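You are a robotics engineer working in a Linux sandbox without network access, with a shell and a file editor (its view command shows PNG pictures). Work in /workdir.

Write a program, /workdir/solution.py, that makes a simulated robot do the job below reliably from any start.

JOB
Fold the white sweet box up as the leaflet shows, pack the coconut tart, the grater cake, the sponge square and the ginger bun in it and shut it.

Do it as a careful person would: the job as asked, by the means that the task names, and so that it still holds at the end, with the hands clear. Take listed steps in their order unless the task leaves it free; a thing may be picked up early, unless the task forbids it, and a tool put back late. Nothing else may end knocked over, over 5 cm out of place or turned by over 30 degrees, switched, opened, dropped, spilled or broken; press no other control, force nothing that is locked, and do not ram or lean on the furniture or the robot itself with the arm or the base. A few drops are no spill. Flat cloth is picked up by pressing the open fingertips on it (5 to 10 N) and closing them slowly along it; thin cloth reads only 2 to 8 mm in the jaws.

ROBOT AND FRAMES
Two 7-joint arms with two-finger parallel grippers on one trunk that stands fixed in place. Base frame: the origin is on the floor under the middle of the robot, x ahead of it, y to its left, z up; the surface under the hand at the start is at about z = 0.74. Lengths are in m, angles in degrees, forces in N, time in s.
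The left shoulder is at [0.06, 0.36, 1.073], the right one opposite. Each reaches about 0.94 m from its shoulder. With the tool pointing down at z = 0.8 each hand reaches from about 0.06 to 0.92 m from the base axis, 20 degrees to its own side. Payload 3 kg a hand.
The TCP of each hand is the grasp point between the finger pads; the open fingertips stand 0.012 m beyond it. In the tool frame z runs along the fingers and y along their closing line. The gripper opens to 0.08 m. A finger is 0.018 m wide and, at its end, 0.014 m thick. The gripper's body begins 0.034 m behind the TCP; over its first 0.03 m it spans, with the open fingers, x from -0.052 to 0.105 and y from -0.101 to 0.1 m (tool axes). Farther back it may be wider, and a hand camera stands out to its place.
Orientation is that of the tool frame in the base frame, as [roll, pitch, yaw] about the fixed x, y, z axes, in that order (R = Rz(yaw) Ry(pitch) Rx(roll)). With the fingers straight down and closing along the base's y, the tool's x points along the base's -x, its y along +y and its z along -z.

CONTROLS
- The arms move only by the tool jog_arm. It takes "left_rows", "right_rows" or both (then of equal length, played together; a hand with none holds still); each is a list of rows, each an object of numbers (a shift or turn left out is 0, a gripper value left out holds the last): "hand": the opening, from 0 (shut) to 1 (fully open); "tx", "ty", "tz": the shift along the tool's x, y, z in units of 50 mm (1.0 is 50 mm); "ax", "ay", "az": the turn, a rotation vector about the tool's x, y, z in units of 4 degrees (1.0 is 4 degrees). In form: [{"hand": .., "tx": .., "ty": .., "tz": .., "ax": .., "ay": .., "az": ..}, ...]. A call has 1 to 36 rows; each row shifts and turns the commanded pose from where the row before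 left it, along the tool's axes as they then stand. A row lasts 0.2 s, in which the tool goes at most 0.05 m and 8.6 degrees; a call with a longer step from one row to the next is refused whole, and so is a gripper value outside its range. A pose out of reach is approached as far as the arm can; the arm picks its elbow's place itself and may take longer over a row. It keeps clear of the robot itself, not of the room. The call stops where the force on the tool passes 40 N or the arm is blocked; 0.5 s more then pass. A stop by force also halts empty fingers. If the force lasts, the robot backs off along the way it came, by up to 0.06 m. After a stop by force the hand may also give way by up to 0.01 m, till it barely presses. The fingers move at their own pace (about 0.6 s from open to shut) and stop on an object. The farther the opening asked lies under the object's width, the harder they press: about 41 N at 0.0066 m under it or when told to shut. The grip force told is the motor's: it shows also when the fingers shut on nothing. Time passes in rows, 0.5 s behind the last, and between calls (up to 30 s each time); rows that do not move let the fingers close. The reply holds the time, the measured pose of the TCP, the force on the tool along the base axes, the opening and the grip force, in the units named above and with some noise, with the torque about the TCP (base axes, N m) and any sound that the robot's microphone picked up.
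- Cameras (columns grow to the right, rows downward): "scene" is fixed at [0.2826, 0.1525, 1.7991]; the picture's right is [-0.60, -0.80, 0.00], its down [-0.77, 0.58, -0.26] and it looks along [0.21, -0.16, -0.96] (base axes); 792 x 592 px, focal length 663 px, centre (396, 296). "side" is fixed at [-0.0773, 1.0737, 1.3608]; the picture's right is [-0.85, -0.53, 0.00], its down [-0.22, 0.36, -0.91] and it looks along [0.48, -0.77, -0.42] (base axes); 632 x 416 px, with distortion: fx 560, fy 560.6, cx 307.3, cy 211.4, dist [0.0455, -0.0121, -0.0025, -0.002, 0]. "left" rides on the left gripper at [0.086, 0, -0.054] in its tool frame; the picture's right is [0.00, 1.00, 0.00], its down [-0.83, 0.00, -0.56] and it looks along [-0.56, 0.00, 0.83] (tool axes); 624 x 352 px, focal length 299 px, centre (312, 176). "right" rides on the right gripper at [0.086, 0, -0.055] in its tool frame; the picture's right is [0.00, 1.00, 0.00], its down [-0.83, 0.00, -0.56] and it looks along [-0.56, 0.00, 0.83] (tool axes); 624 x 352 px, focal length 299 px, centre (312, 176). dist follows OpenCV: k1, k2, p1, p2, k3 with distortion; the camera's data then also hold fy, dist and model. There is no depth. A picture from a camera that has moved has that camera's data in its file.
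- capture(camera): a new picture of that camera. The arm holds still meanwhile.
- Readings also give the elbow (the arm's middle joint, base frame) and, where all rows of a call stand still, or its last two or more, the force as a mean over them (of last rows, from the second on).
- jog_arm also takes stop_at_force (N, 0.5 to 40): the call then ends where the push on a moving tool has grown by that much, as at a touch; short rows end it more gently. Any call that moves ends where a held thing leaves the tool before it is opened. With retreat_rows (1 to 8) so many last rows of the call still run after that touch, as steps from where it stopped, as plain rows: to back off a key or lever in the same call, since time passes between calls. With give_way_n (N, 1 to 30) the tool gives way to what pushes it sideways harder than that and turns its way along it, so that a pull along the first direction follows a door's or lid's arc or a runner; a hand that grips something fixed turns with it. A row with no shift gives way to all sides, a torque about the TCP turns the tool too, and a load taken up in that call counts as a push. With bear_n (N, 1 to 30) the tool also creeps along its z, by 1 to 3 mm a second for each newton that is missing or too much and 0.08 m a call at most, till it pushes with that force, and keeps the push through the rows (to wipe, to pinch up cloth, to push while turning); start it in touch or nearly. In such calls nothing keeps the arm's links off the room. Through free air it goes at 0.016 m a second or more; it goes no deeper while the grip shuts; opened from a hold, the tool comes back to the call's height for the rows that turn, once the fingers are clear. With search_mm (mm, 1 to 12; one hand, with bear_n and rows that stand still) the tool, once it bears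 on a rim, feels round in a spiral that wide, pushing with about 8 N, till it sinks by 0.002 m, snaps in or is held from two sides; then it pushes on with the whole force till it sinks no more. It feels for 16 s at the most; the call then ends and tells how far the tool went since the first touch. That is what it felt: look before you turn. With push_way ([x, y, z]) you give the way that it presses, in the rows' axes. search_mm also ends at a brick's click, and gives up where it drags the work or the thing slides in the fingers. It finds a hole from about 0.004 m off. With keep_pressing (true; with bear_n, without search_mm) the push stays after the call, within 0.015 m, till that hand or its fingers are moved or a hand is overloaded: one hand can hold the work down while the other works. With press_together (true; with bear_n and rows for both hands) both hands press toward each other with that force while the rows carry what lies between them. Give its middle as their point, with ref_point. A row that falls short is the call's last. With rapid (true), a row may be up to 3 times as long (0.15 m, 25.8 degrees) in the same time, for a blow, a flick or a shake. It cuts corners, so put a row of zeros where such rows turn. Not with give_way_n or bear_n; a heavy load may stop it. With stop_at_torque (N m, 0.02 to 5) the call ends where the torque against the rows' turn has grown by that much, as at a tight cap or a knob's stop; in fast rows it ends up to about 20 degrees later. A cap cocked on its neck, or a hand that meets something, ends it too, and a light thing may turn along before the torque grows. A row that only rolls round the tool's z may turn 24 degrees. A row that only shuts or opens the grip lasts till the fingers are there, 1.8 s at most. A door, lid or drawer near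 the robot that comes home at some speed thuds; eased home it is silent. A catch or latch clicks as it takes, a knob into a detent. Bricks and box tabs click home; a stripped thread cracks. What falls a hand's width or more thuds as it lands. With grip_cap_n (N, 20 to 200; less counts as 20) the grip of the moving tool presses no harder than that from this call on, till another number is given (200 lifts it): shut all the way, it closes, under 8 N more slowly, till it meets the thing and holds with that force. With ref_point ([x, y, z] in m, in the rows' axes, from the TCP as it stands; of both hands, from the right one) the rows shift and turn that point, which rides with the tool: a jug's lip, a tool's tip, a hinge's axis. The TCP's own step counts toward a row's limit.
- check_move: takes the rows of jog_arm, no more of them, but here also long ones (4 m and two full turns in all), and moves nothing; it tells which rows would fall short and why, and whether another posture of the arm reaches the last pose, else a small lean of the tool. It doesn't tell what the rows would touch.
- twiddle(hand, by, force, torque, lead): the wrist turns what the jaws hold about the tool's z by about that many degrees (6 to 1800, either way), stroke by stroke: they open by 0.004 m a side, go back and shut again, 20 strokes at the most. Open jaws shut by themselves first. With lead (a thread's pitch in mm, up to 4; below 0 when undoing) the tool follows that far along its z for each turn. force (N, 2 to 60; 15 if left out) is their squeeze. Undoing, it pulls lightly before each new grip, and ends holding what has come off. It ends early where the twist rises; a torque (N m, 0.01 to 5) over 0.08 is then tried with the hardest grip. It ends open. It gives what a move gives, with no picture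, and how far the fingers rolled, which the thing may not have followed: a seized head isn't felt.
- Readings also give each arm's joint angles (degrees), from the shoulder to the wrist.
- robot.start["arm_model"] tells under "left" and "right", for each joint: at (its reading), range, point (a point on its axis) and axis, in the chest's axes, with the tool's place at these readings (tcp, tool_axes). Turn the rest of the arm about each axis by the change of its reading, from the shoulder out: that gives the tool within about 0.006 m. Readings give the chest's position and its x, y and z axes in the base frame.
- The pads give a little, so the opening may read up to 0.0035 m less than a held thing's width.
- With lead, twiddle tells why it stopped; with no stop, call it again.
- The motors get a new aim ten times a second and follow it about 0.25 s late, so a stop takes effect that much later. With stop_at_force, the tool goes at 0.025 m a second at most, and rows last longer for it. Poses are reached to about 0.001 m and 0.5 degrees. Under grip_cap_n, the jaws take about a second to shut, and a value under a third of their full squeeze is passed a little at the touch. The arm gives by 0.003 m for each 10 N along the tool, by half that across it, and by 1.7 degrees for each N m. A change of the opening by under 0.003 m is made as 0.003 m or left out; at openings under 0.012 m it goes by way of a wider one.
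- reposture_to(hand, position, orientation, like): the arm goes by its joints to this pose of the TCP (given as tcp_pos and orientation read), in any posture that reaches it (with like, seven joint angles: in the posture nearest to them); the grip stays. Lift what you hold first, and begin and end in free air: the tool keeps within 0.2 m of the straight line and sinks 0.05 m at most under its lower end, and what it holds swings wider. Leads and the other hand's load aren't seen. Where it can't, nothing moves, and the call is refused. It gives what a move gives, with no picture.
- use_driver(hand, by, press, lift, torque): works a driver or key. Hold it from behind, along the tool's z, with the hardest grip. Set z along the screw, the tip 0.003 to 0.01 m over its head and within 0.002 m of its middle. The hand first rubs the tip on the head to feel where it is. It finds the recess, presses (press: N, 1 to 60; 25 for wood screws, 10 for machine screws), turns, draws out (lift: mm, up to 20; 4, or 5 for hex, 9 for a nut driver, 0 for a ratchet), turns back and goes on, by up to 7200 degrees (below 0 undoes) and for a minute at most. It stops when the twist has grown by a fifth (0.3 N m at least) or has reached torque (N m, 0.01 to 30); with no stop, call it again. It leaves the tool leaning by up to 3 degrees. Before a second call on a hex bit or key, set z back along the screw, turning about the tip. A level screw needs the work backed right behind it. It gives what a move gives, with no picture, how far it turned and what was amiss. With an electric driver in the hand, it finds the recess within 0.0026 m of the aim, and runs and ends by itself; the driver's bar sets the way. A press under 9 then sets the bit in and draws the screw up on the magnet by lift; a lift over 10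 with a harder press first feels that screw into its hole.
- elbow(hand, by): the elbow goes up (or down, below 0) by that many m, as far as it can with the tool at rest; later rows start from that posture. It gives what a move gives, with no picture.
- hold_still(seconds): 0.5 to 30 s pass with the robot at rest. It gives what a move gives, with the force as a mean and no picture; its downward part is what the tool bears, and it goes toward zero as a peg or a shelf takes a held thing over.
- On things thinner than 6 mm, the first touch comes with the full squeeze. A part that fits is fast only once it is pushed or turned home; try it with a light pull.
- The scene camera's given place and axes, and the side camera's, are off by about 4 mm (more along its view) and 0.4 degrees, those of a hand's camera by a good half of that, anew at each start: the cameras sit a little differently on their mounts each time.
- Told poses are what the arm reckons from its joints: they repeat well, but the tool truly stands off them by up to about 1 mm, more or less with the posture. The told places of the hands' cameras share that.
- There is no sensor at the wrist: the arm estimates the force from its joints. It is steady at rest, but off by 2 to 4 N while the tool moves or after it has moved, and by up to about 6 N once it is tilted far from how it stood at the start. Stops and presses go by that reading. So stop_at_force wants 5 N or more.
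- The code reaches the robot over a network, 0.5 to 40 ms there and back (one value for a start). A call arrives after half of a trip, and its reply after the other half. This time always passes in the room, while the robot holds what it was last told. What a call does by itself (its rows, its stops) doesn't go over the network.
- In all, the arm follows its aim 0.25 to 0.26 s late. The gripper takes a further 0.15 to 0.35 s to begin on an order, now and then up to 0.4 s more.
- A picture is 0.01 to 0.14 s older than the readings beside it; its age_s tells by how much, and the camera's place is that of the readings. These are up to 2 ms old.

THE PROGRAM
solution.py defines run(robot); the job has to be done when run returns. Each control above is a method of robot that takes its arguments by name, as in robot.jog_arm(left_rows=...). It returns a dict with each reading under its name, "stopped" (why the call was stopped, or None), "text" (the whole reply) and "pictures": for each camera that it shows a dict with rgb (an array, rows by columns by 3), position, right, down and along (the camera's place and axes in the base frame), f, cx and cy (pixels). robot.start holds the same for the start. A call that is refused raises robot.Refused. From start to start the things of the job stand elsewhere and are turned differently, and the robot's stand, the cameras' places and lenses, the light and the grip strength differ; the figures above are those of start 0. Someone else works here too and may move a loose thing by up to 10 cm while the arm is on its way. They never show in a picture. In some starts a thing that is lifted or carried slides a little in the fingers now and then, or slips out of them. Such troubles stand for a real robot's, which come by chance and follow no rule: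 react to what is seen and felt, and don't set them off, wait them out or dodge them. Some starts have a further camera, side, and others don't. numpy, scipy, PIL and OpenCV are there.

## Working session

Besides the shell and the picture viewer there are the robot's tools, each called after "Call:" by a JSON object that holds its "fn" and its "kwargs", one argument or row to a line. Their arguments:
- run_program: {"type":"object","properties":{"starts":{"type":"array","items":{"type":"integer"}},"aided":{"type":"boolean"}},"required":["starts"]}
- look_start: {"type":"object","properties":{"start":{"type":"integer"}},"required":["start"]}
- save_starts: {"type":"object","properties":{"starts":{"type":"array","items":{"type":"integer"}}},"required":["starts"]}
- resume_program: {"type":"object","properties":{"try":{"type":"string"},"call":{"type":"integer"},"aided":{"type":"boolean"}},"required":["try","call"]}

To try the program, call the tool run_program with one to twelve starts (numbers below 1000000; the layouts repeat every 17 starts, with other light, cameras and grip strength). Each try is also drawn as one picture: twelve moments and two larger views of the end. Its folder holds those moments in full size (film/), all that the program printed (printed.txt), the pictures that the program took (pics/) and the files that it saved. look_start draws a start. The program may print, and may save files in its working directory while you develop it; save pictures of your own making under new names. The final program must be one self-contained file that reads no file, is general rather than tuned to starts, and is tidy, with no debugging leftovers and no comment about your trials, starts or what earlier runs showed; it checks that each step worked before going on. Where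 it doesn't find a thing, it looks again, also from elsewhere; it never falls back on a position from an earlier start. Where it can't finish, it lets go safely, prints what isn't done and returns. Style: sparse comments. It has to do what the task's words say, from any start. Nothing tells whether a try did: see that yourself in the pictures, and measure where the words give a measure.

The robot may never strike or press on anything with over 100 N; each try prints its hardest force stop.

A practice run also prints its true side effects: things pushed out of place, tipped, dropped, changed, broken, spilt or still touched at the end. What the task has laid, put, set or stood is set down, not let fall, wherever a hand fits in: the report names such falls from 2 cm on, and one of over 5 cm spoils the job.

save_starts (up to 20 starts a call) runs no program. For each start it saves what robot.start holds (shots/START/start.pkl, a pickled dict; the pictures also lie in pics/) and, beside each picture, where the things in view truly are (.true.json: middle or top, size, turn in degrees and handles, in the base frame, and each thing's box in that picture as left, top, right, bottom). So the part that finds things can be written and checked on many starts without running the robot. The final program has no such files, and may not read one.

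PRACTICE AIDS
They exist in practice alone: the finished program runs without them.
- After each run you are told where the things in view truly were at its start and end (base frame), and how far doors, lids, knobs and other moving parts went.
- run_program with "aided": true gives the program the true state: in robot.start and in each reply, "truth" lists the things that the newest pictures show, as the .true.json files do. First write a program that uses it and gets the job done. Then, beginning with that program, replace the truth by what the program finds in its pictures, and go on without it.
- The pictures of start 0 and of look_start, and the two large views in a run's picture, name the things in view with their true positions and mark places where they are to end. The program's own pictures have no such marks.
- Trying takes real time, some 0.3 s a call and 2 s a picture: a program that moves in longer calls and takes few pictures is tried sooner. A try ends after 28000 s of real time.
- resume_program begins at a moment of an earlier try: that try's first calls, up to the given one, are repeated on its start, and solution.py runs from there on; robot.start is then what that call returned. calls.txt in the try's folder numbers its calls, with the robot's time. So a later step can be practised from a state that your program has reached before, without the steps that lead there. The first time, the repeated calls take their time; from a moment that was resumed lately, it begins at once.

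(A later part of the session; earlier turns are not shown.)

View /tmp/m.png

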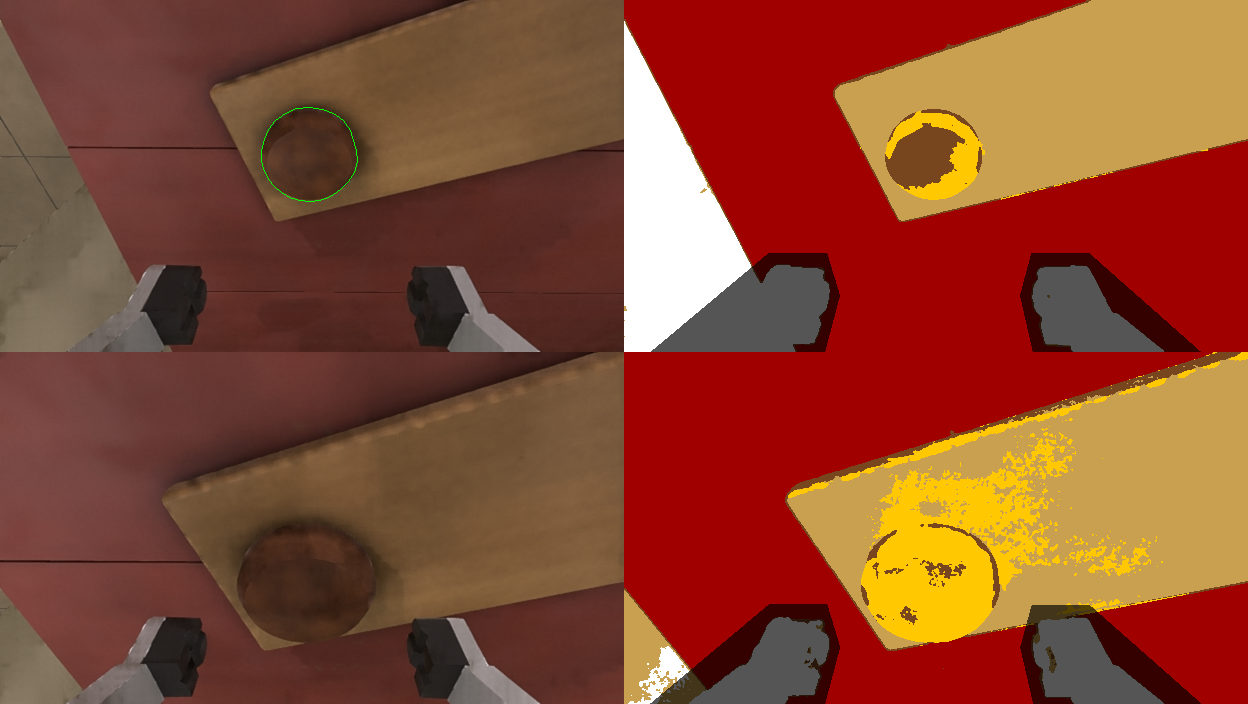

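```bash
cd /workdir; wc -l src/*.py; cat mk.sh res.sh lg.sh sum.sh; cat src/a_core.py
```

```text
   460 src/a_core.py
    83 src/b_box.py
   395 src/c_sight.py
    38 src/cal.py
    46 src/cal2.py
    51 src/chain.py
     6 src/cr.py
  1017 src/d_steps.py
    79 src/dbg.py
     4 src/e_run.py
     6 src/ed.py
    21 src/es.py
    49 src/off.py
    15 src/plan_pic.py
    37 src/sim.py
    10 src/sv.py
    15 src/t_all.py
     9 src/t_survey.py
    26 src/t_x.py
    14 src/vl.py
    16 src/vs.py
  2397 total
#!/bin/sh
cd /workdir/src; if [ "$1" = final ]; then cat a_core.py b_box.py c_sight.py d_steps.py e_run.py; else cat a_core.py b_box.py c_sight.py d_steps.py dbg.py $1.py; fi > ../solution.py
#!/bin/sh
# res.sh rundir n [tries]: build a test program that goes on from state<n>.pkl
cd /workdir; ./mk.sh t_all
python - "$@" <<'PY'
import sys,base64
d,n=sys.argv[1:3]; t=sys.argv[3] if len(sys.argv)>3 else 1
open('/workdir/solution.py','a').write(f"\nTRIES={t}\nRESUME=({n},{base64.b64encode(open(f'{d}/state{n}.pkl','rb').read())!r})\n")
PY
#!/bin/sh
cd /workdir; d=$(ls -d runs/* | tail -1); echo $d; sed -E "${2:+s/($2)\??=[0-9-]+ //g}" $d/log.txt | cut -c1-${1:-220}; grep -A12 Traceback $d/printed.txt | tail -12; date +%T
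#!/bin/sh
# sum.sh NNN: short account of a run's starts
cd /workdir; for d in runs/$1_*; do echo "## $d: $(grep -c . $d/log.txt) lines; $(tail -1 $d/log.txt | cut -c1-60)"; grep -E "TROUBLE|FAILED|REFUSED|CHEAT|nudge |carry |STOP [^N]" $d/log.txt | grep -v "left the tool" | cut -c1-${2:-170}; grep -A30 Traceback $d/printed.txt | tail -4; done; date +%T
"""Fold the sweet box, pack the four sweets and shut it.

Lengths are in mm, angles in degrees. Poses are (point, axes) pairs in the work frame: its origin is
on the table under the middle of the box's base, u runs across the blank, v toward the lid.
"""
from contextlib import suppress

import cv2
import numpy as np
from scipy.linalg import block_diag, cholesky
from scipy.spatial.transform import Rotation

HANDS = ('left', 'right')
CAMERAS = ('scene', *HANDS)
OTHER = {'left': 'right', 'right': 'left'}


class Trouble(Exception):
    """A step did not go as planned."""


def V(*a):
    return np.array(a, float)


def sind(a):
    return np.sin(np.radians(a))


def cosd(a):
    return np.cos(np.radians(a))


def spin(axis, a):
    """The turn about a unit axis, by one angle or by each of many."""
    K, a = np.cross(np.eye(3), axis), np.asarray(a, float)[..., None, None]
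    return np.eye(3) + sind(a) * K + (1 - cosd(a)) * (K @ K)


def Rx(a):
    return spin((1, 0, 0), a)


def Ry(a):
    return spin((0, 1, 0), a)


def Rz(a):
    return spin((0, 0, 1), a)


def span(a, b, step):
    """Even steps from a to b, without a."""
    return np.linspace(a, b, int(np.ceil(abs(b - a) / step)) + 1)[1:]


def tool(yaw, lean=0.0, roll=0.0):
    """Fingers down, closing along yaw + 90; the hand leans toward yaw, then rolls about the fingers."""
    return Rz(yaw) @ Ry(lean) @ np.diag([-1.0, 1.0, -1.0]) @ Rz(roll)


def at(point, offset, R):
    """The pose that puts the tool's point `offset` on `point`."""
    return V(*point) - R @ V(*offset), R


def moved(pose, du=0.0, dv=0.0, dz=0.0):
    return pose[0] + V(du, dv, dz), pose[1]


def about(pose, point, R):
    return V(*point) + R @ (pose[0] - V(*point)), R @ pose[1]


def between(a, b, n):
    turn = Rotation.from_matrix(a[1].T @ b[1]).as_rotvec()
    return [(a[0] + (b[0] - a[0]) * t, a[1] @ Rotation.from_rotvec(turn * t).as_matrix())
            for t in np.arange(1, n + 1) / n]


def pieces(a, b, step, turn):
    angle = np.degrees(Rotation.from_matrix(a[1].T @ b[1]).magnitude())
    return max(1, int(np.ceil(max(np.linalg.norm(b[0] - a[0]) / step, angle / turn) - 1e-6)))


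# ---------------------------------------------------------------- arm model (the left arm mirrors the right)

LINKS = [(0, 0, 0), (0, 0, -90), (0, 316, 90), (82.5, 0, 90), (-82.5, 384, -90), (0, 0, 90), (88, 0, 90)]
SIGN = V(1, 1, 1, -1, 1, -1, 1)
ZERO = V(0, 0, 0, 0, 0, 180, 45)
LOW = V(-164, -99, -164, 6, -164, -33, -209)
HIGH = V(164, 99, 164, 174, 164, 179, 119)
SHOULDER = V(60, -360, 1073)
MIRROR = {'left': V(1, -1, 1), 'right': V(1, 1, 1)}
FLANGE = np.block([[Rz(135), V(0, 0, 207)[:, None]], [V(0, 0, 0, 1)]])
PARK = V(-35, -5, 0, 125, 0, 55, -35)
CAPSULES = [(1, (0, 0, -70), (0, 0, 70), 62), (1, (0, 0, 0), (0, -190, 0), 60), (2, (0, 0, -120), (0, 0, -70), 58),
            (2, (0, 0, -70), (82, 55, 0), 56), (3, (0, 0, -58), (0, 0, 58), 56), (3, (0, 0, 55), (-82, 75, 0), 56),
            (4, (0, 0, -300), (0, 0, -220), 57), (4, (0, 15, -215), (0, 55, -150), 50),
            (4, (0, 70, -150), (0, 90, -20), 34), (4, (0, 45, 0), (0, 82, 0), 50), (5, (0, 0, -10), (0, 0, 15), 50),
            (5, (20, 0, 10), (88, 0, 5), 48), (5, (88, -25, 0), (88, 45, 0), 47), (6, (0, 0, 50), (0, 0, 75), 46),
            (6, (30, 30, 82), (58, 58, 82), 27), (7, (0, -75, -95), (0, 75, -95), 32),
            (7, (0, -78, -58), (0, 78, -58), 26), (7, (88, 0, -55), (30, 0, -88), 20),
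            (7, (-38, 0, -58), (-38, 0, -75), 22), (7, (0, -40, -3), (0, 40, -3), 15)]
BALLS = np.array([(link, *(V(*a) + (V(*b) - a) * t), 1, r) for link, a, b, r in CAPSULES
                  for t in np.linspace(0, 1, int(np.linalg.norm(V(*b) - a) / (0.8 * r)) + 2)])
BALL_LINK, BALL_R = BALLS[:, 0].astype(int), BALLS[:, 5]


def frames(q):
    t = np.radians(q * SIGN + ZERO)
    T = np.eye(4)
    T[:3, 3] = SHOULDER
    out = []
    for i, (a, d, twist) in enumerate(LINKS):
        c, s, ca, sa = np.cos(t[..., i]), np.sin(t[..., i]), cosd(twist), sind(twist)
        o = 0 * c
        A = np.stack([c, -s, o, o + a, s * ca, c * ca, o - sa, o - d * sa,
                      s * sa, c * sa, o + ca, o + d * ca, o, o, o, o + 1], -1)
        T = T @ A.reshape(*c.shape, 4, 4)
        out.append(T)
    return np.stack(out + [T @ FLANGE], -3)


def mirrored(hand, pose):
    m = MIRROR[hand]
    return pose[0] * m, pose[1] * np.outer(m, m)


def tool_pose(hand, q):
    T = frames(q)[7]
    return mirrored(hand, (T[:3, 3], T[:3, :3]))


def screws(hand, q):
    """For each joint, the turn w and shift v for one degree: a point p of the hand goes by w x p + v."""
    F, m = frames(q)[:7], MIRROR[hand]
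    w = np.radians(F[:, :3, 2] * SIGN[:, None] * m * m.prod())
    return np.hstack([w, np.cross(F[:, :3, 3] * m, w)])


def follow(hand, q, pose, rounds):
    """Least joint change from each posture in q to the pose, and how far each ends from it."""
    p, R = mirrored(hand, pose)
    for _ in range(rounds):
        F = frames(q)
        axes, tcp = F[:, :7, :3, 2] * SIGN[:, None], F[:, 7:, :3, 3]
        miss = np.hstack([(p - tcp[:, 0]) / 200,
                          Rotation.from_matrix(R @ F[:, 7, :3, :3].transpose(0, 2, 1)).as_rotvec()])
        J = np.concatenate([np.cross(axes, tcp - F[:, :7, :3, 3]) / 200, axes], 2)
        dq = (J @ np.linalg.solve(J.transpose(0, 2, 1) @ J + 1e-4 * np.eye(6), miss[..., None]))[..., 0]
        dq *= np.minimum(1, 0.4 / (np.abs(dq).max(1, keepdims=True) + 1e-9))
        q = np.clip(q + np.degrees(dq), LOW, HIGH)
    return q, 200 * np.linalg.norm(miss, axis=1)


def balls(hand, q):
    F = frames(np.asarray(q, float))[..., BALL_LINK, :3, :]
    return np.einsum('...ij,...j->...i', F, BALLS[:, 1:5]) * MIRROR[hand]


def arm_gap(A, B):
    """Least distance between two arms, each given by its balls."""
    d = (A * A).sum(-1)[..., :, None] + (B * B).sum(-1)[..., None, :] - 2 * A @ np.swapaxes(B, -1, -2)
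    return (np.sqrt(np.maximum(d, 0)) - BALL_R[:, None] - BALL_R).min((-1, -2))


def block_gap(P, blocks):
    """Distance from each point to the nearest of some blocks (centre, axes, half sizes)."""
    gap = np.full(P.shape[:-1], 1e3)
    for centre, axes, half in blocks:
        d = np.abs((P - centre) @ axes) - half
        gap = np.minimum(gap, np.linalg.norm(np.maximum(d, 0), axis=-1) + np.minimum(d.max(-1), 0))
    return gap


def solid_gap(P, blocks):
    """Least distance from an arm to some blocks and to the robot's columns."""
    foot = np.stack([P[..., 0] - SHOULDER[0], np.abs(P[..., 1]) + SHOULDER[1],
                     np.maximum(P[..., 2] - SHOULDER[2], 0)], -1)
    column = np.where(BALL_LINK >= 4, np.linalg.norm(foot, axis=-1) - 145, 1e3)
    return (np.minimum(column, block_gap(P, blocks)) - BALL_R).min(-1)


class Plan:
    """One way for a hand to go through a list of poses; room is the least margin on the way."""

    def __init__(self, hand, key, poses, path, body, room, cost):
        self.hand, self.key, self.poses, self.path, self.body = hand, key, poses, path, body
        self.room, self.cost = room, cost


class Arms:
    """Moves the two arms in the work frame."""

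    def __init__(self, robot):
        self.robot, self.last = robot, robot.start
        self.table, self.spot = 740.0, V(0, 0, 0)
        self.things, self.clicks = {}, 0
        self.barred = {h: [] for h in HANDS}
        self.fix = {camera: np.zeros(13) for camera in CAMERAS}
        self.aim = {h: self.measured(h) for h in HANDS}

    @property
    def origin(self):
        return V(*self.spot[:2], self.table)

    @property
    def axes(self):
        return Rz(self.spot[2])

    def blocks(self, but=()):
        """What stands on the table."""
        return [block for name, block in self.things.items() if name not in but]

    def measured(self, hand):
        axes = Rotation.from_euler('xyz', self.last[hand + '_orientation'], degrees=True).as_matrix()
        return 1000 * V(*self.last[hand + '_tcp_pos']), axes

    def joints(self, hand):
        return V(*self.last[hand + '_joint angles'])

    def width(self, hand):
        return 1000 * self.last[hand + '_width']

    def force(self, hand):
        return self.axes.T @ V(*self.last[hand + '_ft_force'])

    def world(self, pose):
        return self.origin + self.axes @ pose[0], self.axes @ pose[1]

    def local(self, pose):
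        return self.axes.T @ (pose[0] - self.origin), self.axes.T @ pose[1]

    def true(self, hand, pose, sign=1, q=None):
        """Where the tool truly is at a pose that the arm tells; with sign -1, the other way round."""
        w, v = np.split(sign * self.fix[hand][6:] @ screws(hand, self.joints(hand) if q is None else q), 2)
        return pose[0] + np.cross(w, pose[0]) + v, Rotation.from_rotvec(w).as_matrix() @ pose[1]

    def pose(self, hand):
        return self.local(self.true(hand, self.aim[hand]))

    def lag(self, hand):
        """How far the tool is pushed off its aim."""
        return self.axes.T @ (self.measured(hand)[0] - self.aim[hand][0])

    def height(self, hand):
        return (self.pose(hand)[0] + self.lag(hand))[2]

    def call(self, name, **arguments):
        try:
            reply = getattr(self.robot, name)(**arguments)
        except self.robot.Refused as refusal:
            raise Trouble(f'{name} was refused: {refusal}') from None
        self.last = {**self.last, **reply}
        self.clicks += sum(line.count('click') for line in reply['text'].splitlines() if line.startswith('heard'))
        return reply

    def wait(self, seconds):
        self.call('hold_still', seconds=seconds)

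    def move(self, ways, step=40, turn=7, widths=None):
        """Take each hand through its list of poses; a stop for a lost hold is left to the next check of the grip."""
        ways, widths = {h: [self.true(h, self.world(p), -1) for p in way] for h, way in ways.items()}, widths or {}
        for _ in range(5):
            path, fault = self.split(ways, step, turn), None
            while path and not fault:
                fault = self.jog(path[:36], widths)
                path = path if fault else path[36:]
            if not fault:
                return
            if 'left the tool' not in fault:
                break
            ways = {h: [poses[h] for poses in self.remainder(path)] for h in ways}
            widths = {h: width for h, width in widths.items() if not width or abs(self.width(h) - width) > 3}
        raise Trouble(fault)

    def split(self, ways, step, turn):
        """Short straight pieces that the hands go through together."""
        ways, path = {h: [self.aim[h], *way] for h, way in ways.items()}, []
        for i in range(1, max(map(len, ways.values()))):
            legs = [(way[min(i - 1, len(way) - 1)], way[min(i, len(way) - 1)]) for way in ways.values()]
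            n = max(pieces(*leg, step, turn) for leg in legs)
            path += [dict(zip(ways, poses)) for poses in zip(*[between(*leg, n) for leg in legs])]
        return path

    def remainder(self, path):
        """What is left of a path from where the hands have stopped."""
        left = [sum(pieces(self.aim[h], pose, 0.1, 0.1) for h, pose in poses.items()) for poses in path[:36]]
        return path[min(int(np.argmin(left)) + 1, len(path) - 1):]

    def jog(self, path, widths):
        rows = {h + '_rows': [] for h in path[0]}
        for poses in path:
            for h, (p, R) in poses.items():
                p0, R0 = self.aim[h]
                row = np.r_[R0.T @ (p - p0) / 50, Rotation.from_matrix(R0.T @ R).as_rotvec(degrees=True) / 4]
                row = dict(zip(('tx', 'ty', 'tz', 'ax', 'ay', 'az'), map(float, row)))
                rows[h + '_rows'].append({**row, 'hand': float(widths[h]) / 80} if h in widths else row)
                self.aim[h] = p, R
        try:
            reply = self.call('jog_arm', **rows)
            fault = reply['stopped'] or ('out of reach' in reply['text'] and 'a pose was out of reach')
        except Trouble as trouble:
            fault = str(trouble)
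        if fault:
            self.aim.update({h: self.measured(h) for h in path[0]})
        return fault

    def go(self, hand, *poses, width=None, **pace):
        self.move({hand: poses}, widths=None if width is None else {hand: width}, **pace)

    def shift(self, hand, du=0.0, dv=0.0, dz=0.0, **pace):
        self.go(hand, moved(self.pose(hand), du, dv, dz), **pace)

    def grip(self, hand, width):
        self.go(hand, self.pose(hand), width=width)

    def plans(self, hand, variants, near=()):
        """All workable postures for each variant, a list of poses under some key; earlier ones are preferred."""
        found, blocks = [], self.blocks(but=('tray', 'lid', *near))
        for rank, (key, poses) in enumerate(variants.items()):
            way = [self.world(p) for p in poses]
            x, y, _ = way[0][0] * MIRROR[hand] - SHOULDER
            seeds = [(np.degrees(np.arctan2(y, x)) - 0.7 * swivel, 35, swivel, 100, 0, 50, roll)
                     for swivel in (-75, -50, -25, 0, 25, 50, 75) for roll in (-160, -45, 70)]
            q, miss = follow(hand, np.vstack([seeds, self.joints(hand)]), way[0], 22)
            q = q[miss < 1]
            for posture in self.barred[hand]:
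                q = q[np.abs(q - posture).max(1) > 15]
            q = q[np.unique(np.round(q / 8), axis=0, return_index=True)[1]]
            if not len(q):
                continue
            path, worst = [q], np.zeros(len(q))
            for a, b in zip(way, way[1:]):
                for pose in between(a, b, pieces(a, b, 70, 20)):
                    q, miss = follow(hand, q, pose, 4)
                    path.append(q)
                    worst = np.maximum(worst, miss)
            path = np.stack(path, 1)
            body = balls(hand, path)
            slack = np.minimum(np.minimum(path - LOW, HIGH - path).min(-1), path[..., 3] - 28)
            low = (body[..., 2] - BALL_R)[..., BALL_LINK < 7].min(-1) - self.table - 50
            room = np.minimum.reduce([4 * (slack - 2), low, 2 * solid_gap(body, blocks)]).min(1)
            change = np.abs(path[:, 0] - self.joints(hand)) @ V(1, 1, 1, 1, 1, 1, 0.4)
            cost = min(2, 12 / len(variants)) * rank + 0.03 * change + 0.04 * np.abs(path[:, 0, [2, 4]]).sum(1)
            found += [Plan(hand, key, poses, *f) for f, w in zip(zip(path, body, room, cost), worst) if w < 1]
        return sorted((p for p in found if p.room > 0), key=lambda p: -self.merit(p.room, p.cost))

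    @staticmethod
    def merit(room, cost):
        return min(room, 40) - cost

    def choose(self, variants, hands=HANDS, busy=False, near=()):
        """The best plan for a job of one hand; with busy, the other hand has to stay where it is."""
        found = []
        for hand in hands:
            there = balls(OTHER[hand], self.joints(OTHER[hand]) if busy else PARK)
            for plan in self.plans(hand, variants, near):
                plan.room = min(plan.room, arm_gap(plan.body, there).min() - 10)
                found += [plan] * int(plan.room > 0)
        if not found:
            raise Trouble('no posture reaches the work')
        return max(found, key=lambda p: self.merit(p.room, p.cost))

    def choose_pair(self, hand, own, *others, together=False):
        """The best plans for one hand that holds the work and for each job of the other hand meanwhile."""
        holds = self.plans(hand, own)
        jobs = [self.plans(OTHER[hand], variants) for variants in others if holds]
        best, top = None, -np.inf
        for hold in holds:
            if self.merit(hold.room, hold.cost) <= top:
                break
            works = [self.partner(hold, plans, together) for plans in jobs]
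            room = min([hold.room] + [room for room, _ in works])
            merit = self.merit(room, hold.cost + np.mean([work.cost for _, work in works])) if room > 0 else -np.inf
            if merit > top:
                best, top = (room, [hold] + [work for _, work in works]), merit
        if best is None:
            raise Trouble('no two postures reach the work together')
        for plan in best[1]:
            plan.room = best[0]
        return best[1]

    def partner(self, hold, plans, together):
        """Which of the plans goes best with the other hand's, and the room that they leave."""
        def moments(plan):
            return plan.body[np.linspace(0, len(plan.body) - 1, 5).round().astype(int)]

        best, top = (0, None), -np.inf
        for plan in plans:
            if self.merit(plan.room, plan.cost) <= top:
                break
            gap = arm_gap(moments(plan), moments(hold)) if together else arm_gap(plan.body, hold.body[-1])
            room = min(plan.room, gap.min() - 10)
            if room > 0 and self.merit(room, plan.cost) > top:
                best, top = (room, plan), self.merit(room, plan.cost)
        return best

    def route(self, hand, goal):
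        """Postures to pass on the way to goal, and the least clearance."""
        start, other = self.joints(hand), balls(OTHER[hand], self.joints(OTHER[hand]))
        t = np.linspace(0, 1, 13)[:, None]

        def offset(q, dy, dz):
            p, R = tool_pose(hand, q)
            return follow(hand, q[None], (p + V(0, -dy, dz) * MIRROR[hand], R), 8)[0][0]

        def clearance(way):
            P = balls(hand, np.vstack([a + (b - a) * t for a, b in zip(way, way[1:])]))
            gaps = arm_gap(P, other) - 10, solid_gap(P, self.blocks())
            return min(g.min() + max(0, 25 - min(g[0], g[-1])) for g in gaps)

        ways = [[], [offset((start + goal) / 2, 0, 100)], [offset(start, 0, 120), offset(goal, 0, 120)],
                [offset(start, 150, 30), offset(goal, 150, 30)], [PARK],
                [offset(start, 0, 150), PARK, offset(goal, 0, 150)], [offset(start, 150, 80), PARK, offset(goal, 150, 80)]]
        rated = [(way + [goal], clearance([start] + way + [goal])) for way in ways]
        return max(rated, key=lambda r: min(r[1], 20) - len(r[0]))

    def travel(self, hand, goal, pose=None):
        """Go through free air to a posture, and to the pose that goes with it."""
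        way, clearance = self.route(hand, goal)
        if clearance < 0:
            raise Trouble('no clear way for the arm')
        for q in way:
            start = self.joints(hand)
            n = int(np.abs((q - start) * V(1, 1, 1, 1, 1, 1, 0.3)).max() // 70) + 1
            for k in range(1, n + 1):
                like = start + (q - start) * k / n
                last = pose and q is goal and k == n
                p, R = self.true(hand, self.world(pose), -1, like) if last else tool_pose(hand, like)
                try:
                    reply = self.call('reposture_to', hand=hand, position=(p / 1000).tolist(), like=like.tolist(),
                                      orientation=Rotation.from_matrix(R).as_euler('xyz', degrees=True).tolist())
                finally:
                    self.aim[hand] = self.measured(hand)
                if reply['stopped']:
                    raise Trouble(reply['stopped'])
                self.aim[hand] = p, R

    def park(self, hand):
        if np.abs(self.joints(hand) - PARK).max() > 5:
            self.travel(hand, PARK)

    def park_both(self):
        for hand in sorted(HANDS, key=lambda hand: -self.route(hand, PARK)[1]):
            self.park(hand)

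    def start(self, plan, busy=False):
        """Bring the hand to the plan's first pose, with the other hand out of its way unless that is busy."""
        other = OTHER[plan.hand]
        if not busy and (arm_gap(plan.body, balls(other, self.joints(other))).min() < 60
                         or self.route(plan.hand, plan.path[0])[1] < 20):
            self.park(other)
        try:
            self.travel(plan.hand, plan.path[0], plan.poses[0])
        except Trouble:
            self.barred[plan.hand].append(plan.path[0])
            raise
        return plan.hand
```

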